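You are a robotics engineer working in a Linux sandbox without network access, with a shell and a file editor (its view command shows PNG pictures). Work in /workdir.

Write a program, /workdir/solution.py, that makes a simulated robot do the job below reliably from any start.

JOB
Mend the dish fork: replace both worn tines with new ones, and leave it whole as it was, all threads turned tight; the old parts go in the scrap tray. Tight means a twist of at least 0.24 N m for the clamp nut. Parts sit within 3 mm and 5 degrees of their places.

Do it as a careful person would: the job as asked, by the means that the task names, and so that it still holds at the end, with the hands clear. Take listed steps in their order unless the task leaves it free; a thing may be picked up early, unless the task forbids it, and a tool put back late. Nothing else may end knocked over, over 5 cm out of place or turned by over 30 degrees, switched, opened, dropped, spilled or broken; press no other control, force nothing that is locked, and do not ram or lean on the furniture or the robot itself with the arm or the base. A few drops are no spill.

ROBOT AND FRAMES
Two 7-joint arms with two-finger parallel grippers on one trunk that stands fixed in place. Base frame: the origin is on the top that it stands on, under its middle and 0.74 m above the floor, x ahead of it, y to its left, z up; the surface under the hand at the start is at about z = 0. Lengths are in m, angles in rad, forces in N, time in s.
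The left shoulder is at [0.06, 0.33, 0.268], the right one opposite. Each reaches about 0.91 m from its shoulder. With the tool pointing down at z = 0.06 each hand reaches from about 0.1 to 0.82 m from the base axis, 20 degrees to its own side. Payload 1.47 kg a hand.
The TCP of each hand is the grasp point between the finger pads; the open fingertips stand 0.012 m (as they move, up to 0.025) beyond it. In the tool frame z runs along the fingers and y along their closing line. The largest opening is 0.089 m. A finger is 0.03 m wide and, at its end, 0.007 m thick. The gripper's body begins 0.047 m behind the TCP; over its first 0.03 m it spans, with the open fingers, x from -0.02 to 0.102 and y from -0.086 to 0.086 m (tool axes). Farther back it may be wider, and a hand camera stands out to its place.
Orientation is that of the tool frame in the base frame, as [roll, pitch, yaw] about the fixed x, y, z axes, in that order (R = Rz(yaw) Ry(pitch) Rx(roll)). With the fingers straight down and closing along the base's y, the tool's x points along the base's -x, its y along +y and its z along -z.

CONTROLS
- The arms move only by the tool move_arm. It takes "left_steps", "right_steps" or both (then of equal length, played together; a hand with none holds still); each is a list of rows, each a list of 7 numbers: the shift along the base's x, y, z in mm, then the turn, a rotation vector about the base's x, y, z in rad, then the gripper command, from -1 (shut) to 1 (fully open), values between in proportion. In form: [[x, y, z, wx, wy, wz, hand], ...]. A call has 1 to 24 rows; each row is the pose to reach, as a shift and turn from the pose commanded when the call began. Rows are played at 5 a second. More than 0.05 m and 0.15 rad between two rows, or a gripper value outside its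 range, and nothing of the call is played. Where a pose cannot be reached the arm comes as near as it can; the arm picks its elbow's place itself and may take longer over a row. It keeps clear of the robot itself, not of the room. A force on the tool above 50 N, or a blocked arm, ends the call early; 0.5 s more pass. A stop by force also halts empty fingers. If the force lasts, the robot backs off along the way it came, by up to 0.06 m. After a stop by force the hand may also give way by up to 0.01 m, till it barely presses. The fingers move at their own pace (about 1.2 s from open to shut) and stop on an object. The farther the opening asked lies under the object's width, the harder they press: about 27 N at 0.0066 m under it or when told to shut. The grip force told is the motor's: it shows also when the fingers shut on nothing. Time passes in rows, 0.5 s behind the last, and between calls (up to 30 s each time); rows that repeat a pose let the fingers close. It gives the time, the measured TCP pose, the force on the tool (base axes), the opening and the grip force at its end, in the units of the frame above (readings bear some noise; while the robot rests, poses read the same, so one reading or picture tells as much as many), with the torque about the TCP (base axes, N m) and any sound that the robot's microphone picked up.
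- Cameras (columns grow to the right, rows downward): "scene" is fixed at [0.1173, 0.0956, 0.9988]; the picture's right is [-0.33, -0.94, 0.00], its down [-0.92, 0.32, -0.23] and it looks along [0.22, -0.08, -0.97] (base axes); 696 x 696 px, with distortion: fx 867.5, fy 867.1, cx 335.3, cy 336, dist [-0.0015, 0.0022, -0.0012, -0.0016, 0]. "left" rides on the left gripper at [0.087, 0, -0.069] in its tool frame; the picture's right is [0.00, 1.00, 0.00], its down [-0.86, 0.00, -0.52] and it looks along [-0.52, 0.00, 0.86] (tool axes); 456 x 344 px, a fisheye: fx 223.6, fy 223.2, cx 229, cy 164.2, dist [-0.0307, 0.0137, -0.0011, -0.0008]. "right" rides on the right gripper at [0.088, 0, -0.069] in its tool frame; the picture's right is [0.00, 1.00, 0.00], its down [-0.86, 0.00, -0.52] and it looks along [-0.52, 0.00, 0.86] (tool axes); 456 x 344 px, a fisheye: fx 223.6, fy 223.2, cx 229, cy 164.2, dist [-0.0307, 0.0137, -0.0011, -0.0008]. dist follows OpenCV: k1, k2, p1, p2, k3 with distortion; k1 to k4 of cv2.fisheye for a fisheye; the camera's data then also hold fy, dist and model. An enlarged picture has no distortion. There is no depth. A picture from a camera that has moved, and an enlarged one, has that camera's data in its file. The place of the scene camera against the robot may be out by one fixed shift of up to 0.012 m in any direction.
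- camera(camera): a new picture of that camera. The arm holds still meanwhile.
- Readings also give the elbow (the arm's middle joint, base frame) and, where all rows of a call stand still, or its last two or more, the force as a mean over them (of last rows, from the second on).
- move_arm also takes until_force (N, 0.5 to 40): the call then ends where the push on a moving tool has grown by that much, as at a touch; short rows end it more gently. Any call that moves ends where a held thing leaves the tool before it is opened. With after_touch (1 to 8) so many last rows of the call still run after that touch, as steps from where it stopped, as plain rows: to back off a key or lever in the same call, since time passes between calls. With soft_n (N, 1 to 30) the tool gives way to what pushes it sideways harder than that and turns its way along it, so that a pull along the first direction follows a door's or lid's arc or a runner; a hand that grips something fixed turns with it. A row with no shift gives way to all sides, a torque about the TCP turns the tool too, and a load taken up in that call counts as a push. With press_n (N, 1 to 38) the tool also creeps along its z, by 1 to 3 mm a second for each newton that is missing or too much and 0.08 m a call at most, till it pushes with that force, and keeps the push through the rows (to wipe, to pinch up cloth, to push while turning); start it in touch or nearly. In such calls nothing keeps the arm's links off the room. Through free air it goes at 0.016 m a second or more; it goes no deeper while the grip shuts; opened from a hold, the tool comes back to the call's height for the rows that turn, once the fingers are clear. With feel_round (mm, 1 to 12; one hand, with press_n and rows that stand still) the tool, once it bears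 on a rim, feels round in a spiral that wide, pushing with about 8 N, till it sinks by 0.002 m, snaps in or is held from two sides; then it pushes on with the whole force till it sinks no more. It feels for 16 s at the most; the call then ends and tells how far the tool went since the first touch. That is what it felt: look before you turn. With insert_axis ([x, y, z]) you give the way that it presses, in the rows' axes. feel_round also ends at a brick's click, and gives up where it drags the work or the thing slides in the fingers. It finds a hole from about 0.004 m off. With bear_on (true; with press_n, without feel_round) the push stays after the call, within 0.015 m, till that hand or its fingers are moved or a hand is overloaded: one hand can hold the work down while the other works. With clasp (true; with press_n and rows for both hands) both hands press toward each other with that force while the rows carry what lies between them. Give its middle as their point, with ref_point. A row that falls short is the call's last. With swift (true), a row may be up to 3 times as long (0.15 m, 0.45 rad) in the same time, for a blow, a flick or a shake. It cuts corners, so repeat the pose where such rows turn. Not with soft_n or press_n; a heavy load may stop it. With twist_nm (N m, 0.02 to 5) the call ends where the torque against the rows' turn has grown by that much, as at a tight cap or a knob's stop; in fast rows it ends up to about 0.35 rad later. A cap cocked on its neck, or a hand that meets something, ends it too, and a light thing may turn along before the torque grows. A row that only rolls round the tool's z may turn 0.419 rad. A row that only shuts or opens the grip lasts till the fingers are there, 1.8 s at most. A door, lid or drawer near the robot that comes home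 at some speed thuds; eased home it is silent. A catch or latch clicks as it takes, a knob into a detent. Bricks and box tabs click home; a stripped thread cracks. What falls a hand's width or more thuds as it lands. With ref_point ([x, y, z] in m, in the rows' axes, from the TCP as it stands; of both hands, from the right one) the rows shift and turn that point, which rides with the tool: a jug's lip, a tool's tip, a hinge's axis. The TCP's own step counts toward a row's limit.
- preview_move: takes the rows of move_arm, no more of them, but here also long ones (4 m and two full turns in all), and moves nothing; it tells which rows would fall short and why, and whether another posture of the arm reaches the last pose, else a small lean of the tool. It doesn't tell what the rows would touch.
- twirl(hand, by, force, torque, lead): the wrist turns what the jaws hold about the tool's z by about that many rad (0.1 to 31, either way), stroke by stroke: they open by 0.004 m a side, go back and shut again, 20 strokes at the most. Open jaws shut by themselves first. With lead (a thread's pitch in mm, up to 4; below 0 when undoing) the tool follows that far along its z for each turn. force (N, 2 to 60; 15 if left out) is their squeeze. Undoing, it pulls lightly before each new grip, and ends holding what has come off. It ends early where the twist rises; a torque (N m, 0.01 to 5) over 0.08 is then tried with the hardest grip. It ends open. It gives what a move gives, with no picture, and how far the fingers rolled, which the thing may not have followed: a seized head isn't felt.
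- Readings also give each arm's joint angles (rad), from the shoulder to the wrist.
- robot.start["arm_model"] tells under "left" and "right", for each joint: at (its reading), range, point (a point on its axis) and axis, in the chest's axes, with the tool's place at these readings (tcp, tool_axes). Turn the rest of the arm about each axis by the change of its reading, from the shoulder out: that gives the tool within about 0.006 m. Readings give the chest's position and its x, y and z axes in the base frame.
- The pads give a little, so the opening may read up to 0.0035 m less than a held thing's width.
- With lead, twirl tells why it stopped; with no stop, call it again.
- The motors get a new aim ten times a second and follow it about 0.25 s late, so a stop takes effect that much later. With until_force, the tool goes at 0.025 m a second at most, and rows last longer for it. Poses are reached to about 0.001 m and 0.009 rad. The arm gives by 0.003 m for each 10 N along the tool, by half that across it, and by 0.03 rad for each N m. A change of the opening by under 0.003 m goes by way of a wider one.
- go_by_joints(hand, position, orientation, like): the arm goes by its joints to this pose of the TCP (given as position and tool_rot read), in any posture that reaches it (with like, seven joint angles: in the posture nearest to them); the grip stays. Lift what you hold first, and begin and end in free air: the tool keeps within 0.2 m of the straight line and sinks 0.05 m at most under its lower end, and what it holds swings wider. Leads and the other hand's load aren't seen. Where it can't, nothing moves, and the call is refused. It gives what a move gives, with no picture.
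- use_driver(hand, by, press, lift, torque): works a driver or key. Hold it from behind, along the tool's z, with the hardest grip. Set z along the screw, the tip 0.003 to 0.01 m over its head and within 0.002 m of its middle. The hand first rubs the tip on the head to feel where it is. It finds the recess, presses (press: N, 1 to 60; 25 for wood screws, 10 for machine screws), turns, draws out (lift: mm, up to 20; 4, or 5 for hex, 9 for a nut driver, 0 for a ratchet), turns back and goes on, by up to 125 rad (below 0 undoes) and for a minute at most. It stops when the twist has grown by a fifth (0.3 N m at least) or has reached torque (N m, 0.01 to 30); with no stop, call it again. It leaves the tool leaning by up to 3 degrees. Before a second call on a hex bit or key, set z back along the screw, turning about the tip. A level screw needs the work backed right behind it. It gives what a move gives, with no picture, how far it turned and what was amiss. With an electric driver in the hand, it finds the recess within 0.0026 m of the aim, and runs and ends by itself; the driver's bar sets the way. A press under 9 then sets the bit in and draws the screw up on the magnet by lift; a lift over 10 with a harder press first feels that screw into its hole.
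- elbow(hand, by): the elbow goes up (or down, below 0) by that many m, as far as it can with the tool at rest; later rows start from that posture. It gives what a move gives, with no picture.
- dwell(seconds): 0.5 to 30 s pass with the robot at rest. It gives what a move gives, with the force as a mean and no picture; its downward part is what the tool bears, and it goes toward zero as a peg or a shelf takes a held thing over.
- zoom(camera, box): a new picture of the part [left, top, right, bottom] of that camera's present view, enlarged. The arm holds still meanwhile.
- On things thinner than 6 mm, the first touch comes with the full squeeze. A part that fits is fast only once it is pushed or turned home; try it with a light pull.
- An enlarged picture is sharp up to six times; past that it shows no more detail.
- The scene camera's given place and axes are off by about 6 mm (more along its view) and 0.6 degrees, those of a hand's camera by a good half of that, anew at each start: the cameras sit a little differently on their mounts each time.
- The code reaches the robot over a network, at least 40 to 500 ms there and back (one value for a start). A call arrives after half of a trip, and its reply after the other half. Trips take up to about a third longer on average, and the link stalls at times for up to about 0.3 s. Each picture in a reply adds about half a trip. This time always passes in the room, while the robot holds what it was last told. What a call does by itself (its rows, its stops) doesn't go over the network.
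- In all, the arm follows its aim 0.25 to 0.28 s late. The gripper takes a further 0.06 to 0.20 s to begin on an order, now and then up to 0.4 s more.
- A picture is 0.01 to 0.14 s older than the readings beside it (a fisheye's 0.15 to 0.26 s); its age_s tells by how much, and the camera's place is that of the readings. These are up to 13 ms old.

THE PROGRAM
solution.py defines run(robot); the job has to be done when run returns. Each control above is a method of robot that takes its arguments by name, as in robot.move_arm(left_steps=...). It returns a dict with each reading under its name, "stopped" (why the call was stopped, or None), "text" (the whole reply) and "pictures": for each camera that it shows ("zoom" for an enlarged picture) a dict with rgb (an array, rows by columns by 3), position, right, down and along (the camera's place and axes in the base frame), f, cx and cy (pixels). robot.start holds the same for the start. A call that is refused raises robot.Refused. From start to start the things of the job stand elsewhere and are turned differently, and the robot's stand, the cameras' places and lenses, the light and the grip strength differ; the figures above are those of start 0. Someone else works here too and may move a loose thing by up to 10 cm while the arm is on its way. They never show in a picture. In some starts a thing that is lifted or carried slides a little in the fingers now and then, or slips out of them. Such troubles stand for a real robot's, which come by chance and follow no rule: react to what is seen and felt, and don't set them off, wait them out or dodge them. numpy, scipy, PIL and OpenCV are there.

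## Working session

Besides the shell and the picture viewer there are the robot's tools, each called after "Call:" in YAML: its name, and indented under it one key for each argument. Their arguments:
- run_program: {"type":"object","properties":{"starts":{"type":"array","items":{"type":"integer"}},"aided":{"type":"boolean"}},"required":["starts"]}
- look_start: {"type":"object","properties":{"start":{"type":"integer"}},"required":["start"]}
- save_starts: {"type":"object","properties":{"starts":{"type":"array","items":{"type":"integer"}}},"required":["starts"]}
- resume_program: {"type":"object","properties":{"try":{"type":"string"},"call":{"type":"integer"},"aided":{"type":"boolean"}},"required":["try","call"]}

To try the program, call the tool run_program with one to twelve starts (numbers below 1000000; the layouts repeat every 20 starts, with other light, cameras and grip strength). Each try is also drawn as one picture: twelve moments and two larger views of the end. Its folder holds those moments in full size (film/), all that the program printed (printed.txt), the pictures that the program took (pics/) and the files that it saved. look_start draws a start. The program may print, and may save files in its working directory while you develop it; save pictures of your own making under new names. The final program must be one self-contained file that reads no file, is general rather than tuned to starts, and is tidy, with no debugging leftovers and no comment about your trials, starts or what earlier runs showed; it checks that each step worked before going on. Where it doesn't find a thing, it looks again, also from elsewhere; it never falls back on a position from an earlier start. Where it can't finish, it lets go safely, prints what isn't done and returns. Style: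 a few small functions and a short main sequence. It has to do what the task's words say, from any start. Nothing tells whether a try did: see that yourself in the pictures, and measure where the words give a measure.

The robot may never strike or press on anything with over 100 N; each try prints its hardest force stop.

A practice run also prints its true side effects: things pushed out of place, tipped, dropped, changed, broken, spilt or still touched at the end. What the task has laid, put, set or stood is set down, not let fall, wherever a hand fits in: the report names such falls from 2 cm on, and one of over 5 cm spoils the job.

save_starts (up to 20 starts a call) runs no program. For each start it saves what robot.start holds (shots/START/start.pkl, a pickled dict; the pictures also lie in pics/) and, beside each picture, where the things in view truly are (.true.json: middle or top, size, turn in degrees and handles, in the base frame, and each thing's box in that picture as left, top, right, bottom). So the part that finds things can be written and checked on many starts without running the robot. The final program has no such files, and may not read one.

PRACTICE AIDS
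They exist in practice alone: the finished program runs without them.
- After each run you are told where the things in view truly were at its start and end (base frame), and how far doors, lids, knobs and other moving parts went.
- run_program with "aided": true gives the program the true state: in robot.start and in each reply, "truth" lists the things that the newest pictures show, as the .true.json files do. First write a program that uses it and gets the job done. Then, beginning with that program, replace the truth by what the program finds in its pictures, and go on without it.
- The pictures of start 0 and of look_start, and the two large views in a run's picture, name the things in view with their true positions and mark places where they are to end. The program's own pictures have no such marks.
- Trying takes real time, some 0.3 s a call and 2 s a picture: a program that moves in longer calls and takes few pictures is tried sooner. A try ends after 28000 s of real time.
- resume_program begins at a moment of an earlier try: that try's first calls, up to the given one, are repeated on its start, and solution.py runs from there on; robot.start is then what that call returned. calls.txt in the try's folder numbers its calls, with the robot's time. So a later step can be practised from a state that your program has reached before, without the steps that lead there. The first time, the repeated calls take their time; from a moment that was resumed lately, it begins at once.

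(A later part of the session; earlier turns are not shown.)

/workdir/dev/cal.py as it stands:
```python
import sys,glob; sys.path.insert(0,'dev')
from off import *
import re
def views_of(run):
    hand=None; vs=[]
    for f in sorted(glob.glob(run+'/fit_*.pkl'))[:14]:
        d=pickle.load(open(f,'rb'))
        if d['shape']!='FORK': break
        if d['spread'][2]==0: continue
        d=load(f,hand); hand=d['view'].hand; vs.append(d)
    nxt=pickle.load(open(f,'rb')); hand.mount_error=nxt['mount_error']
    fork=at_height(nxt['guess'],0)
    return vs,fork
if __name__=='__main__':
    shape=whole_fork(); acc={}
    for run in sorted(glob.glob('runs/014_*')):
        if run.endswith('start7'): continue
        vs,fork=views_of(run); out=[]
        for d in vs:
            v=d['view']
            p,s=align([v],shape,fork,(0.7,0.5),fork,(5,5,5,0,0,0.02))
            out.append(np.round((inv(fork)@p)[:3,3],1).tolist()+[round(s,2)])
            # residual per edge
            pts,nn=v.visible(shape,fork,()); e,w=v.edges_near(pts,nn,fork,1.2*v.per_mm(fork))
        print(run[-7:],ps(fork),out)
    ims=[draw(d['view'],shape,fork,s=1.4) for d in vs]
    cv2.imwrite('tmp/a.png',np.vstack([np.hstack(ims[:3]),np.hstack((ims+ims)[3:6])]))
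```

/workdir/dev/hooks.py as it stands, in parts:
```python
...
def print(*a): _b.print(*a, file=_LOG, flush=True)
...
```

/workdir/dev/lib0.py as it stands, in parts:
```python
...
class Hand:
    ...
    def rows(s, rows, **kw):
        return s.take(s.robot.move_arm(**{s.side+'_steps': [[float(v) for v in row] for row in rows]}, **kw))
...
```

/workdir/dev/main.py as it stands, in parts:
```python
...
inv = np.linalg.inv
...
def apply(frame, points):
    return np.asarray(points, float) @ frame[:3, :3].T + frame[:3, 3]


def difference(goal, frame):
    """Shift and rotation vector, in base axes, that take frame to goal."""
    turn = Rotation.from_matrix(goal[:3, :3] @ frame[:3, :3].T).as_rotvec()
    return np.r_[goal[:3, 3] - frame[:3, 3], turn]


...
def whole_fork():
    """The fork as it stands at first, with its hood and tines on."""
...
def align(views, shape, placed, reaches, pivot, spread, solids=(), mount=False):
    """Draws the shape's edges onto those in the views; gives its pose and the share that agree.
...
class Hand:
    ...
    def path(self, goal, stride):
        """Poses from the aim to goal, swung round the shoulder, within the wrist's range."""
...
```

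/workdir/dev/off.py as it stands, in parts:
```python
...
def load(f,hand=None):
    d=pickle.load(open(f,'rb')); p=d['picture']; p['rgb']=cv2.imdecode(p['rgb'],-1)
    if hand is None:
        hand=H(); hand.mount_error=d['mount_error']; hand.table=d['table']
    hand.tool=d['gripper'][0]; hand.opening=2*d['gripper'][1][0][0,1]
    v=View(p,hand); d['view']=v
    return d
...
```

```bash
cd /workdir; cat > tmp/a.py <<'EOF'
import sys,glob,collections,json; sys.path.insert(0,'dev')
from off import *
for run in sorted(glob.glob(f'runs/014_*')):
    A=[];b=[];rows=[]
    for f in sorted(glob.glob(run+'/fit_*.pkl')):
        d=pickle.load(open(f,'rb')); T=d['gripper'][0]; c=1000*np.array(d['picture']['position'])
        A.append(np.hstack([T[:3,:3][:2,:2],np.eye(2)])); b.append(c[:2]-T[:2,3]+69*T[:2,2]); rows.append(apply(inv(T),c))
    if len(A)<10: continue
    x,res,*_=np.linalg.lstsq(np.vstack(A),np.concatenate(b),rcond=None)
    print(run[-2:],x,np.sqrt(res/len(A)/2),np.std(rows,0), np.mean(rows,0))
print(d['picture'].keys(),d['picture']['position'])
EOF
python tmp/a.py
```

```text
t1 [86.69  0.01  0.34  0.56] [0.17] [0.44 0.35 0.25] [ 86.51  -0.36 -69.07]
10 [86.68  0.01  0.57 -0.15] [0.17] [0.36 0.43 0.2 ] [ 86.92  -0.19 -69.12]
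14 [86.62  0.04 -0.26  0.49] [0.19] [0.38 0.38 0.13] [ 86.33  -0.04 -69.17]
16 [86.63  0.01  0.07  0.58] [0.21] [0.44 0.36 0.23] [ 86.42  -0.24 -69.16]
17 [86.73 -0.03 -0.69 -0.  ] [0.17] [0.41 0.49 0.2 ] [ 86.48   0.23 -69.06]
t2 [86.69 -0.   -0.34  0.26] [0.21] [0.29 0.37 0.21] [ 86.45   0.02 -69.2 ]
t3 [86.67  0.   -0.19 -0.63] [0.18] [0.46 0.44 0.19] [ 86.87   0.23 -69.07]
t4 [86.66  0.03 -0.08  0.7 ] [0.18] [0.44 0.45 0.15] [ 86.33  -0.18 -69.14]
t5 [86.56 -0.02 -0.2   0.29] [0.18] [0.25 0.28 0.24] [ 86.43  -0.19 -69.22]
t6 [86.66 -0.03  0.52 -0.51] [0.19] [0.44 0.52 0.31] [ 87.03  -0.04 -69.14]
t9 [86.65 -0.02  0.44  0.41] [0.17] [0.44 0.31 0.16] [ 86.62  -0.38 -69.18]
dict_keys(['position', 'right', 'down', 'along', 'f', 'cx', 'cy', 'age_s', 'rgb']) [ 0.38 -0.05  0.23]
```

```bash
cd /workdir; cat > tmp/a.py <<'EOF'
import sys,glob,collections,json; sys.path.insert(0,'dev')
from off import *
from cal import views_of
shape=whole_fork()
for run in sorted(glob.glob(f'runs/014_*')):
    if run.endswith('start7'): continue
    vs,fork=views_of(run); hand=vs[0]['view'].hand; views=[d['view'] for d in vs]
    ms=[inv(v.gripper[0])@v.given for v in views]
    rot=np.std([difference(m,ms[0])[3:] for m in ms],0)*1e3
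    res=[]
    for mode in (0,1,2):
        for v,m in zip(views,ms):
            T=v.gripper[0]
            v.given=T@m
            if mode>=1: v.given[:3,3]=(T@ms[0])[:3,3]
            if mode==2: v.given=T@ms[0]
        f,s=align(views,shape,fork,(1.2,0.7,0.5),fork,(5,5,0,0,0,0.03),mount=True)
        out=np.array([(inv(f)@align([v],shape,f,(0.7,0.5),f,(5,5,5,0,0,0.0))[0])[:3,3] for v in views])
        res.append(f"{f[0,3]:.2f} {f[1,3]:.2f} s {s:.2f} sd {out.std(0)}")
    print(run[-2:],rot,*res,sep=' | ')
EOF
python tmp/a.py
```

```text
t1 | [1.38 1.02 0.36] | 296.18 -99.10 s 0.62 sd [0.13 0.05 0.2 ] | 295.82 -99.58 s 0.63 sd [0.23 0.09 0.24] | 295.89 -99.98 s 0.61 sd [0.26 0.08 0.29]
10 | [1.32 0.6  0.54] | 296.92 -99.98 s 0.60 sd [0.26 0.05 0.19] | 296.39 -99.73 s 0.59 sd [0.18 0.12 0.32] | 296.20 -99.95 s 0.59 sd [0.1  0.15 0.25]
14 | [1.1  1.6  1.07] | 295.45 100.13 s 0.61 sd [0.16 0.13 0.27] | 295.58 99.83 s 0.58 sd [0.4  0.13 0.35] | 296.00 99.95 s 0.54 sd [0.27 0.23 0.21]
16 | [1.24 0.64 0.75] | 296.14 100.69 s 0.63 sd [0.22 0.06 0.22] | 296.02 100.27 s 0.63 sd [0.12 0.08 0.21] | 295.90 99.98 s 0.60 sd [0.28 0.16 0.49]
17 | [0.97 0.57 0.77] | 294.97 199.99 s 0.59 sd [0.39 0.12 0.47] | 295.60 200.07 s 0.64 sd [0.17 0.08 0.32] | 295.78 200.13 s 0.60 sd [0.31 0.14 0.36]
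t2 | [0.95 0.57 0.82] | 295.66 -99.70 s 0.62 sd [0.28 0.15 0.21] | 295.79 -100.01 s 0.61 sd [0.19 0.11 0.29] | 295.71 -99.97 s 0.61 sd [0.3  0.2  0.26]
t3 | [0.58 0.63 0.89] | 296.00 -100.35 s 0.62 sd [0.22 0.11 0.13] | 296.17 -99.68 s 0.59 sd [0.37 0.08 0.18] | 296.11 -99.88 s 0.63 sd [0.27 0.1  0.21]
t4 | [1.47 1.06 0.75] | 296.24 101.06 s 0.63 sd [0.22 0.04 0.29] | 296.34 100.32 s 0.63 sd [0.24 0.1  0.1 ] | 295.98 99.97 s 0.61 sd [0.19 0.11 0.11]
t5 | [1.4  1.07 0.59] | 295.90 100.00 s 0.64 sd [0.17 0.12 0.16] | 296.02 99.70 s 0.60 sd [0.12 0.14 0.14] | 295.79 100.09 s 0.61 sd [0.2  0.09 0.13]
t6 | [0.67 0.47 0.79] | 296.58 -100.43 s 0.60 sd [0.15 0.1  0.22] | 296.01 -100.01 s 0.60 sd [0.14 0.12 0.22] | 296.12 -99.95 s 0.57 sd [0.28 0.2  0.27]
t9 | [0.81 1.15 0.66] | 296.38 -49.91 s 0.58 sd [0.35 0.26 0.24] | 295.83 -50.11 s 0.60 sd [0.35 0.12 0.32] | 296.05 -49.97 s 0.61 sd [0.23 0.16 0.25]
```

```bash
cd /workdir; ls; ls dev runs; wc -l dev/main.py dev/hooks.py; sed -n 1,330p dev/main.py
```

```text
dev
pics
runs
shots
solution.py
start0
tmp
dev:
ba.py
bias.py
cal.py
col.py
e1.py
e2.py
e3.py
e4.py
e5.py
e6.py
e7.py
e8.py
hooks.py
lib0.py
main.py
main_v1.py
mont.py
off.py
ortho.py
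sum.sh
t1.py

runs:
002_start1
003_start0
004_start0
005_start0
006_start0
007_start0
008_start0
009_start0
010_start0
011_start0
012_start0
012_start14
012_start8
013_start0
014_start1
014_start10
014_start14
014_start16
014_start17
014_start2
014_start3
014_start4
014_start5
014_start6
014_start7
014_start9
  904 dev/main.py
   72 dev/hooks.py
  976 total
"""Mend the dish fork: hood, nut and clamp plate off, worn tines to the scrap tray,
new tines onto the pins, then plate, nut and hood back on.

Lengths are in mm and angles in rad; poses are 4x4 matrices in the base frame.
The fork's frame has its origin on the table under the stud and x along the tines.
A part's frame has its origin on its underside; a tine's lies between its two holes.
"""
import itertools

import cv2
import numpy as np
from scipy.optimize import least_squares
from scipy.spatial.transform import Rotation

PITCH = 1.25            # of the stud's thread
TWIST = 0.36            # N m on the clamp nut
SEAT_Z, PLATE_Z, NUT_Z, HOOD_Z = 45.0, 57.0, 67.0, 37.0
PIN_TOP, STUD_TOP, FORK_TOP = 63.5, 80.0, 94.0
TINE_Y = 26.0
WIDE_OPEN = 89.0
HOVER = 60.0            # the hand camera looks at a part from this far over its grasp
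TRIES = 6
SURVEY_Z = 290.0
WRIST_REACH = (142.0, 600.0)  # from the shoulder
DOWN = np.diag([-1.0, 1.0, -1.0, 1.0])
inv = np.linalg.inv


class Trouble(Exception):
    """A step did not come out as it should."""


# ---------------------------------------------------------------- geometry

def pose(x=0.0, y=0.0, z=0.0, yaw=0.0):
    return offset([x, y, z, 0.0, 0.0, yaw])


def offset(steps):
    """Poses from shifts and rotation vectors (six numbers each)."""
    steps = np.asarray(steps, float)
    frames = np.zeros(steps.shape[:-1] + (4, 4))
    frames[..., :3, :3] = Rotation.from_rotvec(steps[..., 3:]).as_matrix()
    frames[..., :3, 3] = steps[..., :3]
    frames[..., 3, 3] = 1.0
    return frames


def apply(frame, points):
    return np.asarray(points, float) @ frame[:3, :3].T + frame[:3, 3]


def difference(goal, frame):
    """Shift and rotation vector, in base axes, that take frame to goal."""
    turn = Rotation.from_matrix(goal[:3, :3] @ frame[:3, :3].T).as_rotvec()
    return np.r_[goal[:3, 3] - frame[:3, 3], turn]


def stepped(frame, step):
    moved = offset([0, 0, 0, *step[3:]]) @ frame
    moved[:3, 3] = frame[:3, 3] + step[:3]
    return moved


def at_height(frame, z):
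    return pose(z=z - frame[2, 3]) @ frame


def heading(frame):
    return np.arctan2(frame[1, 0], frame[0, 0])


def wrap(angle):
    return (angle + np.pi) % (2 * np.pi) - np.pi


def apart(a, b):
    return float(np.hypot(*(a[:2, 3] - b[:2, 3])))


def grid(*axes):
    return np.stack(np.meshgrid(*axes, indexing="ij"), -1).reshape(-1, len(axes))


def box_points(box, spacing):
    return grid(*[np.linspace(lo, hi, 2 + int((hi - lo) / spacing)) for lo, hi in zip(*box)])


def clearance(points, solids):
    """Distance of each point from the nearest of the (frame, boxes) solids."""
    least = np.full(len(points), np.inf)
    for frame, boxes in solids:
        local = apply(inv(frame), points)
        for lo, hi in boxes:
            outside = np.maximum(np.maximum(lo - local, local - hi), 0)
            least = np.minimum(least, np.linalg.norm(outside, axis=1))
    return least


def hidden(points, eye, boxes):
    """Which points lie behind one of the boxes as seen from eye."""
    rays = eye - points + 1e-9
    blocked = np.zeros(len(points), bool)
    for lo, hi in boxes:
        a, b = (lo + 0.2 - points) / rays, (hi - 0.2 - points) / rays
        enter, leave = np.minimum(a, b).max(1), np.maximum(a, b).min(1)
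        blocked |= (leave > enter) & (leave > 0) & (enter < 1)
    return blocked


# ---------------------------------------------------------------- shapes

def box(x0, x1, y0, y1, z0, z1):
    return np.array([[x0, y0, z0], [x1, y1, z1]], float)


def box_edges(corners, spacing=4.0, lowest=-1.0):
    """Samples of a box's edges: point, tangent and the normals of the two faces."""
    axes, rows = np.eye(3), []
    for a, side_b, side_c in itertools.product(range(3), (0, 1), (0, 1)):
        b, c = (a + 1) % 3, (a + 2) % 3
        rest = corners[side_b, b] * axes[b] + corners[side_c, c] * axes[c]
        for along in np.arange(corners[0, a] + 3, corners[1, a] - 2.9, spacing):
            rows.append(np.r_[rest + along * axes[a], axes[a],
                              (2 * side_b - 1) * axes[b], (2 * side_c - 1) * axes[c]])
    rows = np.array(rows)
    return rows[rows[:, 2] > lowest]


def ring(x, y, z, radius, count=16, lobes=0.0, top=True):
    """Samples of a level ring, plain or with twelve lobes."""
    angle = np.arange(count) * 2 * np.pi / count
    out = np.stack([np.cos(angle), np.sin(angle), 0 * angle], 1)
    ahead = np.stack([-np.sin(angle), np.cos(angle), 0 * angle], 1)
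    r = (radius + lobes * np.cos(12 * angle))[:, None]
    tangent = ahead - out * 12 * lobes * np.sin(12 * angle)[:, None] / r
    face = np.tile([0.0, 0.0, 1.0], (count, 1)) if top else out
    return np.hstack([[x, y, z] + r * out, tangent, face, face])


class Shape:
    """The edges that show in a picture, the boxes that hide some, and the outer box."""

    def __init__(self, edges, boxes, outer, colour, turns):
        self.edges, self.boxes, self.outer = np.vstack(edges), boxes, outer
        self.colour, self.turns = colour, turns
        self.middle = outer.mean(0)


HOOD_BOX = box(-27.4, 27.4, -45.5, 45.5, 0, 55.6)
PLATE_BOX = box(-21, 21, -38, 38, 0, 10)
NUT_BOX = box(-16, 16, -16, 16, 0, 17)
TINE_BOX = box(-22, 200, -10, 10, 0, 17)
TINE_BAR = box(-22, 200, -10, 10, 0, 12)
TINE_LIP = box(190, 200, -10, 10, 0, 17)
TRAY_BOX = box(-135, 135, -60, 60, 0, 30)
TRAY_WALLS = [box(-135, 135, y, y + 4, 0, 30) for y in (-60, 56)] + \
             [box(x, x + 4, -60, 60, 0, 30) for x in (-135, 131)]
BASE_PLATE = box(-99.6, 170, -49.5, 49.5, 0, 5)
TABS = box(-71.6, -48.3, -71.5, 71.5, 0, 5)
BLOCK = box(-33.6, 27.7, -45.3, 45.3, 5, HOOD_Z)
REST = box(142.5, 157.8, -41.8, 41.8, 5, SEAT_Z)
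STAND = [BASE_PLATE, TABS, BLOCK, REST, box(-24, 24, -43, 43, 5, SEAT_Z),
         box(-77, -69, -46, 46, 5, FORK_TOP), box(-69, -54, -36, 36, 8, 82),
         box(-54, -27.6, -18, 18, 28, 65), box(-4, 4, -4, 4, 5, STUD_TOP)]

TINE_EDGES = [box_edges(TINE_BAR, 6.0), ring(-12, 0, 12, 3.2, 24), ring(12, 0, 12, 3.2, 24)]
HOOD = Shape([box_edges(HOOD_BOX)], [HOOD_BOX], HOOD_BOX, "white", 2)
PLATE = Shape([box_edges(PLATE_BOX), ring(0, 0, 10, 4.7)]
              + [ring(x, y, 10, 3.2) for x in (-12, 12) for y in (-TINE_Y, TINE_Y)],
              [PLATE_BOX], PLATE_BOX, "grey", 2)
NUT = Shape([ring(0, 0, 16.5, 15.2, 72, 0.6), ring(0, 0, 3.5, 15.2, 72, 0.6, top=False),
             ring(0, 0, 17, 4.7, 32)], [box(-11, 11, -11, 11, 0, 15)], NUT_BOX, "red", 12)
NEW_TINE = Shape(TINE_EDGES, [TINE_BAR, TINE_LIP], TINE_BOX, "blue", 1)
WORN_TINE = Shape(TINE_EDGES, [TINE_BAR, TINE_LIP], TINE_BOX, "tan", 1)
TRAY = Shape([box_edges(TRAY_BOX, 8.0, lowest=29)], TRAY_WALLS, TRAY_BOX, "red", 2)


def whole_fork():
    """The fork as it stands at first, with its hood and tines on."""
    hood = HOOD_BOX + [0, 0, HOOD_Z]
    tines = [TINE_BAR + [0, y, SEAT_Z] for y in (-TINE_Y, TINE_Y)]
    edges = [box_edges(b, 5.0, lowest=b[1, 2] - 1) for b in (BASE_PLATE, TABS, BLOCK, REST)]
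    return Shape(edges + [box_edges(hood, 3.0, lowest=HOOD_Z + 1)], STAND + tines + [hood],
                 box(-100, 170, -72, 72, 0, FORK_TOP), "tan", 1)


def fingertip(opening):
    """How far the fingertips stand beyond the TCP; they swing on 55 mm links."""
    return float(np.sqrt(55.0 ** 2 - (opening / 2 - 9) ** 2) - 30)


def finger_boxes(opening):
    tip, boxes = fingertip(opening), []
    for thick, near, far in ((7.5, 0, 13), (14, 13, 38), (21, 38, 50), (33, 50, 62), (46, 62, 95)):
        y0, y1 = opening / 2, opening / 2 + thick
        boxes += [box(-15, 15, y0, y1, tip - far, tip - near),
                  box(-15, 15, -y1, -y0, tip - far, tip - near)]
    return boxes + [box(-33, 33, -53, 53, -150, -47)]


def gripper_points(opening):
    boxes = finger_boxes(opening) + [box(70, 114, -17, 17, -100, -60)]
    return np.vstack([box_points(b, 7.0) for b in boxes])


# ---------------------------------------------------------------- seeing

def log_colour(rgb):
    """Red and blue against green, and brightness, on a log scale."""
    light = np.log(rgb.astype(np.float32) + 4)
    return np.dstack([light[..., 0] - light[..., 1], light[..., 2] - light[..., 1], light[..., 1]])


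def table_colour(rgb):
    colour = log_colour(rgb)
    green = (colour[..., 0] < -0.18) & (colour[..., 1] < -0.01) & (colour[..., 2] > 4)
    return np.median(colour[green], 0) if green.sum() > 500 else None


def colour_masks(colour):
    """Sorts colours, given against the table's, into those of the things."""
    red, blue, light = np.moveaxis(colour, -1, 0)
    masks = {"table": (abs(red) < 0.12) & (abs(blue) < 0.09) & (light > -0.6) & (light < 0.3),
             "blue": (blue > 0.28) & (blue + 0.35 * light > 0.22) & (red < 0.3),
             "tan": (red > 0.27) & (red < 0.65) & (blue < -0.07),
             "red": red > 0.7,
             "white": (red > 0.16) & (red < 0.5) & (abs(blue) < 0.09) & (light > 0.2)}
    masks["grey"] = ((red > 0.05) & (red < 0.6) & (blue > -0.12) & (light > -0.55)
                     & ~masks["table"] & ~masks["blue"])
    return masks


def sample(image, pixels):
    pixels = pixels.astype(np.float32)
    return cv2.remap(image, pixels[..., 0], pixels[..., 1], cv2.INTER_LINEAR,
                     borderMode=cv2.BORDER_CONSTANT, borderValue=(np.nan,) * 3)


class View:
    """A picture of a hand's camera, with where that camera and the fingers were."""

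    def __init__(self, picture, hand):
        self.picture, self.hand = picture, hand
        self.given = np.eye(4)
        self.given[:3] = np.column_stack([picture["right"], picture["down"], picture["along"],
                                          1000 * np.asarray(picture["position"])])
        self.gripper = (hand.tool, finger_boxes(hand.opening))
        self.tone = cv2.GaussianBlur(np.sqrt(picture["rgb"].astype(np.float32) / 255), (0, 0), 0.8)

    @property
    def camera(self):
        return self.given @ self.hand.mount_error

    def pixels(self, points):
        """Where points, given in the camera's frame, lie in the picture."""
        p, (x, y, z) = self.picture, np.moveaxis(points, -1, 0)
        if p.get("model") == "fisheye":
            r = np.hypot(x, y) + 1e-9
            angle = np.minimum(np.arctan2(r, z), 1.6)
            scale = angle * np.polyval([*p["dist"][::-1], 1.0], angle ** 2) / r
        else:
            scale = 1 / np.maximum(z, 1.0)
        return np.stack([p["cx"] + p["f"] * x * scale, p["cy"] + p.get("fy", p["f"]) * y * scale], -1)

    def colours(self, centre, radius, z, cell):
        """Colour masks on the level plane z, in square cells (rows along x) around centre."""
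        steps = np.arange(-radius, radius + 1, cell)
        points = grid(centre[0] + steps, centre[1] + steps, [z])
        pixels = self.pixels(apply(inv(self.camera), points)).reshape(len(steps), len(steps), 2)
        colour = sample(log_colour(self.picture["rgb"]), pixels) - self.hand.table
        return colour_masks(colour), points.reshape(len(steps), len(steps), 3)

    def visible(self, shape, placed, solids):
        """The shape's edge samples that this view should show, and their normals in it."""
        eye, edges = apply(inv(placed), self.camera[:3, 3]), shape.edges
        rays = eye - edges[:, :3]
        facing = ((rays * edges[:, 6:9]).sum(1) > 0) | ((rays * edges[:, 9:]).sum(1) > 0)
        edges = edges[facing & ~hidden(edges[:, :3], eye, shape.boxes)]
        for frame, boxes in [self.gripper, *solids]:
            local = inv(frame) @ placed
            edges = edges[~hidden(apply(local, edges[:, :3]), apply(local, eye), boxes)]
        relative = inv(self.camera) @ placed
        pixels = self.pixels(apply(relative, edges[:, :3]))
        tangent = self.pixels(apply(relative, edges[:, :3] + 0.1 * edges[:, 3:6])) - pixels
        normals = tangent[:, ::-1] * [-1, 1] / (np.linalg.norm(tangent, axis=1, keepdims=True) + 1e-9)
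        inside = ((pixels > 3) & (pixels < np.array(self.tone.shape[1::-1]) - 4)).all(1)
        if inside.sum() < 20:
            raise Trouble("the thing is out of view")
        return edges[inside, :3], normals[inside]

    def per_mm(self, placed):
        return self.picture["f"] / max(apply(inv(self.camera), placed[:3, 3])[2], 60.0)

    def edge_scores(self, points, normals, frames, blur):
        """For each of many poses, how much edge the picture has where the shape would."""
        tone = cv2.GaussianBlur(self.tone, (0, 0), blur)
        gx, gy = (cv2.Sobel(tone, -1, i, 1 - i, scale=blur / 8) for i in (1, 0))
        tensor = np.dstack([(gx * gx).sum(2), (gx * gy).sum(2), (gy * gy).sum(2)])
        nx, ny = normals.T
        scores = []
        for batch in np.array_split(inv(self.camera) @ frames, 1 + len(frames) // 2000):
            seen = points @ batch[:, :3, :3].transpose(0, 2, 1) + batch[:, None, :3, 3]
            xx, xy, yy = np.moveaxis(np.nan_to_num(sample(tensor, self.pixels(seen))), -1, 0)
            across = xx * nx * nx + 2 * xy * nx * ny + yy * ny * ny
            strength = np.sqrt(abs(across)) - np.sqrt(abs(xx + yy - across))
            scores.append(np.sqrt(np.clip(strength / 0.03, 0, 1)).mean(1))
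        return np.concatenate(scores)

    def edges_near(self, points, normals, placed, reach):
        """The picture's edge across each sample, up to about reach pixels off, and its weight."""
        pixels = self.pixels(apply(inv(self.camera) @ placed, points))
        steps = np.arange(-2 * reach, 2 * reach + 0.1, 0.25)
        profile = sample(self.tone, pixels[:, None] + steps[:, None] * normals[:, None])
        slope = np.nan_to_num(np.linalg.norm(profile[:, 6:] - profile[:, :-6], axis=2))
        peak = (slope[:, 1:-1] >= slope[:, 2:]) & (slope[:, 1:-1] > slope[:, :-2])
        slope, steps = slope[:, 1:-1] * peak, steps[4:-4]
        best = (slope * np.exp(-(steps / reach) ** 2)).argmax(1)
        strength = slope[np.arange(len(best)), best]
        return pixels + steps[best, None] * normals, np.clip(strength / 0.04 - 0.2, 0, 1)


def spot(views, shape, centre, radius, z):
    """Rough poses of things with the shape's colour and outline on the plane z, best first."""
    cell, size = 3.0, shape.outer[1] - shape.outer[0]
    evidence = 0.0
    for view in views:
        masks, points = view.colours(centre, radius, z + 0.7 * size[2], cell)
        own = masks[shape.colour]
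        evidence = evidence + np.where(own, 1.0, np.where(masks["table"], -1.0, 0.0))
```

```bash
cd /workdir; sed -n 330,640p dev/main.py
```

```text
        evidence = evidence + np.where(own, 1.0, np.where(masks["table"], -1.0, 0.0))
    evidence = np.clip(evidence, -1, 1).astype(np.float32)
    steps = cell * np.arange(-int(size.max() / 4), int(size.max() / 4) + 1)
    best, turn = np.full(evidence.shape, -9.0), np.zeros(evidence.shape)
    for yaw in np.arange(0, np.pi, 8 / size.max()):
        local = abs(apply(pose(yaw=-yaw), grid(steps, steps, [0.0]))[:, :2]) - size[:2] / 2
        beyond = local.max(1).reshape(len(steps), -1)
        inner, around = beyond < 0, (beyond > 1.5) & (beyond < 12)
        kernel = (inner / inner.sum() - around / around.sum()).astype(np.float32)
        score = cv2.filter2D(evidence, -1, kernel, borderType=cv2.BORDER_CONSTANT)
        turn[score > best] = yaw
        best = np.maximum(best, score)
    best[cv2.blur((evidence > 0).astype(np.float32), (5, 5)) < 0.05] -= 0.3
    found = []
    while best.max() > 0.75 and len(found) < 4:
        index = np.unravel_index(best.argmax(), best.shape)
        middle = pose(*points[index][:2], z, turn[index])
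        found.append(middle @ pose(-shape.middle[0]))
        best[(abs(apply(inv(middle), points)[..., :2]) < 0.75 * size[:2]).all(-1)] = -9
    return found


def align(views, shape, placed, reaches, pivot, spread, solids=(), mount=False):
    """Draws the shape's edges onto those in the views; gives its pose and the share that agree.

    The pose may change about the frame pivot, on the axes where spread is not zero.
    With mount, the error of the camera's mounting is found along with it.
    """
    hand, free = views[0].hand, np.flatnonzero(spread)
    scale = np.r_[np.asarray(spread)[free], [4.0] * 3 * mount, [0.008] * 3 * mount]
    start, start_mount, x = placed, hand.mount_error, np.zeros(len(scale))

    def unpack(x):
        step = np.zeros(6)
        step[free] = (x * scale)[:len(free)]
        error = start_mount @ offset((x * scale)[len(free):]) if mount else start_mount
        return pivot @ offset(step) @ inv(pivot) @ start, error

    def misses(x):
        frame, error = unpack(x)
        return np.concatenate([
            ((view.pixels(apply(inv(view.given @ error) @ frame, points)) - edge) * normals).sum(1)
            / view.per_mm(start) for view, points, normals, edge in pairs])

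    for reach in reaches:
        pairs, weights = [], []
        for view in views:
            points, normals = view.visible(shape, placed, solids)
            edge, weight = view.edges_near(points, normals, placed, max(reach * view.per_mm(start), 1.5))
            pairs.append((view, points, normals, edge))
            weights.append(weight)
        weight = np.concatenate(weights)
        x = least_squares(lambda x: np.r_[misses(x) * weight, 0.3 * x], x,
                          loss="cauchy", f_scale=reach / 3, max_nfev=8).x
        placed, hand.mount_error = unpack(x)
    return placed, float(np.mean((abs(misses(x)) < 0.45) & (weight > 0.1)))


def locate(view, shape, guess, pivot, spread, solids=()):
    """Searches the poses within spread of guess; gives the best and the share of edges met."""
    points, normals = view.visible(shape, guess, solids)
    lever = np.percentile(np.linalg.norm(apply(inv(pivot) @ guess, points), axis=1), 80)
    reach = np.array(spread) * [1, 1, 1, lever, lever, lever]
    cell = 1.2
    while np.prod(2 * (reach // cell) + 1) > 12000:
        cell *= 1.1
    counts = (reach // cell).astype(int)
    cells = grid(*[np.arange(-n, n + 1) for n in counts])
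    frames = pivot @ offset(cells * cell / [1, 1, 1, lever, lever, lever]) @ inv(pivot) @ guess
    scores = view.edge_scores(points, normals, frames, max(0.5 * cell * view.per_mm(guess), 1.0))
    fits = []
    while len(fits) < 3 and scores.max() > 0:
        best = scores.argmax()
        fits.append(align([view], shape, frames[best], (cell, 0.8, 0.5), pivot, spread, solids))
        scores[abs(cells - cells[best]).max(1) <= 1] = 0
    return max(fits, key=lambda fit: fit[1], default=(guess, 0.0))


# ---------------------------------------------------------------- moving

class Hand:
    """One arm: its readings, the pose it was last told, and its camera."""

    def __init__(self, robot, side):
        self.robot, self.side = robot, side
        self.read(robot.start)
        self.aim, self.asked = self.tool, self.opening
        self.shoulder = 1000 * np.array(robot.start["arm_model"][side]["point"][0][:2])
        self.mount_error, self.held = np.eye(4), None
        self.first_view = View(robot.start["pictures"][side], self)
        self.mount = inv(self.tool) @ self.first_view.given
        self.table = table_colour(self.first_view.picture["rgb"])

    def read(self, reply):
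        reading = {key[len(self.side) + 1:]: value for key, value in reply.items()
                   if key.startswith(self.side + "_")}
        self.tool = pose(*1000 * np.array(reading["position"]))
        self.tool[:3, :3] = Rotation.from_euler("xyz", reading["tool_rot"]).as_matrix()
        self.opening, self.squeeze = 1000 * reading["opening"], reading["grasp_force"]
        self.joints = reading["joint angles"]
        return reply["stopped"]

    def bearing(self, tool):
        x, y = tool[:2, 3] - self.shoulder
        return np.arctan2(y, x)

    def reaches(self, tool):
        """Within the arm's ring, and the camera not toward the shoulder, where the wrist ends."""
        x, y, z = apply(tool, (0, 0, -247))
        span = np.hypot(np.hypot(*([x, y] - self.shoulder)) - 76, z - 268)
        return WRIST_REACH[0] < span < WRIST_REACH[1] and abs(wrap(heading(tool) - self.bearing(tool))) < np.pi - 0.2

    def path(self, goal, stride):
        """Poses from the aim to goal, swung round the shoulder, within the wrist's range."""
        swing = wrap(self.bearing(goal) - self.bearing(self.aim))
        turn = wrap(heading(goal) - heading(self.aim))
        wrist = self.joints[6] + turn - swing
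        if abs(wrist) > 3.25 and abs(turn - swing) > 0.3:
            turn -= 2 * np.pi * np.sign(wrist)
        rest = difference(goal, pose(yaw=turn) @ self.aim)[3:]
        radii = [np.hypot(*(frame[:2, 3] - self.shoulder)) for frame in (self.aim, goal)]
        rise = goal[2, 3] - self.aim[2, 3]
        length = np.linalg.norm([swing * max(radii), radii[1] - radii[0], rise])
        count = int(max(length / stride, np.hypot(turn, np.linalg.norm(rest)) / 0.13)) + 1
        for share in np.arange(1, count + 1) / count:
            frame = offset([0, 0, 0, *(share * rest)]) @ pose(yaw=share * turn) @ self.aim
            angle, radius = self.bearing(self.aim) + share * swing, np.interp(share, (0, 1), radii)
            frame[:2, 3] = self.shoulder + radius * np.array([np.cos(angle), np.sin(angle)])
            frame[2, 3] = self.aim[2, 3] + share * rise
            yield frame

    def play(self, frames, **options):
        """Runs through the poses; gives the reason if it was stopped on the way."""
        grip = float(np.clip(2 * self.asked / WIDE_OPEN - 1, -1, 1))
        for first in range(0, len(frames), 20):
            batch = frames[first:first + 20]
            rows = [[*difference(frame, self.aim).tolist(), grip] for frame in batch]
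            stopped = self.read(self.robot.move_arm(**{self.side + "_steps": rows}, **options))
            self.aim = self.tool if stopped or "press_n" in options else batch[-1]
            if stopped:
                return stopped
        return None

    def move(self, goal, opening=None, stride=35.0):
        """Goes through free air and checks that it has arrived, with its load."""
        self.asked = self.asked if opening is None else opening
        stopped = self.play([*self.path(goal, stride), goal])
        self.check_load()
        miss = difference(self.tool, self.aim)
        if stopped or np.linalg.norm(miss[:3]) > 6 or np.linalg.norm(miss[3:]) > 0.06:
            self.aim = self.tool
            raise Trouble(f"the {self.side} hand did not arrive ({stopped})")
        self.aim = stepped(self.aim, 0.35 * miss)

    def settle(self, goal, point=(0, 0, 0), within=0.5):
        """Moves to goal until a point that rides with the tool is truly over its place."""
        for _ in range(5):
            self.move(goal, stride=12.0)
            miss = apply(goal, point) - apply(self.tool, point)
            if np.hypot(*miss[:2]) < within and np.linalg.norm(difference(goal, self.tool)[3:]) < 0.009:
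                return

    def lower(self, z, force=4.0, stride=2.0):
        """Goes straight down to z; tells whether a touch ended it."""
        stopped = self.play(list(self.path(at_height(self.aim, z), stride)), until_force=force)
        self.check_load()
        return stopped is not None

    def rise(self, z, stride=35.0):
        if self.aim[2, 3] < z - 1:
            self.move(at_height(self.aim, z), stride=stride)

    def travel(self, goal, opening=None, height=0.0):
        """Up over everything on the table, across, and down to goal."""
        height = max(height, FORK_TOP + 20 + (self.held.in_hand[2, 3] if self.held else 25))
        if apart(goal, self.aim) > 10 or abs(wrap(heading(goal) - heading(self.aim))) > 0.15:
            self.rise(height)
            self.move(at_height(goal, max(height, goal[2, 3])), opening)
            if abs(self.joints[1]) > 0.15 and abs(self.joints[2]) > 0.45:
                self.read(self.robot.elbow(hand=self.side, by=0.3))
        if abs(difference(goal, self.aim)[:3]).max() > 1 or opening not in (None, self.asked):
            self.move(goal, opening)

    def set_fingers(self, opening):
        self.asked = opening
        self.play([self.aim, self.aim])

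    def grips(self, width):
        return abs(self.opening - width + 1) < 3.5 and self.squeeze > 8

    def check_load(self):
        part = self.held
        if part and not self.grips(part.width):
            self.held, part.fell_from = None, self.tool @ part.in_hand
            raise Trouble(f"the {part.name} has left the fingers")

    def get_clear(self):
        self.play(list(self.path(at_height(self.aim, self.aim[2, 3] + 30), 6.0)))

    def twirl(self, turns, **options):
        reply = self.robot.twirl(hand=self.side, by=2 * np.pi * turns,
                                 lead=float(np.sign(turns)) * PITCH, **options)
        stopped = self.read(reply)
        self.aim, self.asked = self.tool, self.opening
        return stopped or ""

    def look(self, points=None):
        """A picture of the whole view, or an enlarged one that takes in the points."""
        if points is None:
            return View(self.robot.camera(camera=self.side)["pictures"][self.side], self)
        camera = self.tool @ self.mount @ self.mount_error
        pixels = self.first_view.pixels(apply(inv(camera), points))
        frame = np.array([[45, 2], [411, 290]])
        lo, hi = np.clip(pixels.min(0), frame[0], frame[1] - 40), np.clip(pixels.max(0), frame[0] + 40, frame[1])
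        reply = self.robot.zoom(camera=self.side, box=[int(v) for v in (*lo, *hi)])
        return View(reply["pictures"]["zoom"], self)


# ---------------------------------------------------------------- the parts

class Part:
    """A loose part: its shape, where it was last seen, and the ways to grasp it."""

    def __init__(self, name, shape, placed, width=0.0, opening=0.0, grasps=()):
        self.name, self.shape, self.pose = name, shape, placed
        self.width, self.opening, self.grasps = width, opening, list(grasps)
        self.in_hand = self.fell_from = None

    def corners(self, margin, placed=None):
        outer = self.shape.outer + np.array([[-margin, -margin, 0], [margin, margin, 0]])
        return apply(self.pose if placed is None else placed, box_points(outer, 40.0))


def grasp_poses(width, tip_height, places, yaws):
    """Tool poses in a part's frame with the fingertips so high over its underside."""
    return [pose(x, 0, tip_height + fingertip(width), yaw) @ DOWN for x in places for yaw in yaws]


def tine(name, shape, placed):
    return Part(name, shape, placed, 20, 33, grasp_poses(20, 1.5, (70, 56, 84, 98), [0])
                + grasp_poses(20, 1.5, (108, 94, 122, 136, 150), [np.pi]))


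def off_place(part, goal):
    """Distance of a part's middle from where it belongs, and the angle that it is out."""
    errors = [(np.linalg.norm(apply(part.pose, part.shape.middle) - apply(goal, part.shape.middle)),
               np.linalg.norm(difference(goal @ pose(yaw=2 * np.pi * k / part.shape.turns), part.pose)[3:]))
              for k in range(part.shape.turns)]
    return min(errors, key=lambda error: error[1])


class Bench:
    """The fork, the parts around it and the hand that works on them."""

    def __init__(self, robot):
        self.hands = [Hand(robot, side) for side in ("left", "right")]
        self.hand, self.fork, self.parts, self.overview = self.hands[0], None, [], []

    def solids(self, but=None):
        return [(self.fork, STAND)] + [(part.pose, part.shape.boxes) for part in self.parts
                                       if part is not but and part is not self.hand.held]

    def room_for(self, tool, part):
        points = apply(tool, gripper_points(part.opening))
        return self.hand.reaches(tool) and clearance(points, self.solids(part)).min() > 1.5

    # ---- finding

    def overlook(self, point, count=4):
        """Pictures of a point on the table from high up, each from another side."""
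        hand, taken = self.hand, []
        for turn in np.pi * np.array([0, 1, 0.5, -0.5, 0.25, -0.75, -0.25, 0.75]):
            tool = pose(*point[:2], SURVEY_Z, np.pi / 2 + turn) @ pose(-110) @ DOWN
            away = tool[:2, 3] - hand.shoulder
            tool[:2, 3] = hand.shoulder + away * np.clip(np.hypot(*away), 260, 600) / np.hypot(*away)
            tool[0, 3] = min(tool[0, 3], 420)
            if hand.reaches(tool) and len(taken) < count:
                hand.travel(tool, None if hand.held else WIDE_OPEN, height=hand.aim[2, 3])
                taken.append(hand.look())
                yield taken[-1]

    def glimpse_fork(self, view):
        """The fork's rough pose from its two worn tines and the hood at one end of them."""
        bars = Shape(TINE_EDGES, [], box(0, 170, -10, 10, 0, 12), "tan", 1)
        found = [bar @ pose(85) for bar in spot([view], bars, (300, 0), 600, SEAT_Z)]
        for a, b in itertools.combinations(found, 2):
            along, across = apply(inv(a), b[:3, 3])[:2]
            if abs(abs(across) - 2 * TINE_Y) < 10 and abs(along) < 60:
                middle = a @ pose(along / 2, across / 2, -SEAT_Z)
                ends = [middle @ pose(yaw=yaw) @ pose(-114) for yaw in (0, np.pi)]
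                white = [view.colours(end[:2, 3], 24, FORK_TOP, 3.0)[0]["white"].mean() for end in ends]
                if max(white) > 0.3:
                    return ends[int(np.argmax(white))]
        return None

    def find_fork(self):
        first = (hand.first_view for hand in self.hands if hand.table is not None)
        later = (view for y in (0, 300, -300) for view in self.overlook((300, y), 2))
        for view in itertools.chain(first, later):
            self.fork = self.glimpse_fork(view)
            if self.fork is not None:
                return
        raise Trouble("the fork was not found")

    def measure_fork(self):
        """Looks at the fork from all round: gives its exact pose and the camera's true mounting."""
        hand, shape, views, guesses = self.hand, whole_fork(), [], []
        for yaw, x, z in ((0, 10, 190), (-np.pi / 2, -30, 215), (-np.pi / 2, 110, 215),
                          (np.pi / 2, -30, 215), (np.pi / 2, 110, 215), (np.pi, 30, 175)):
            tool = self.fork @ pose(x, 0, z, yaw) @ pose(-30) @ DOWN
            if hand.reaches(tool):
```

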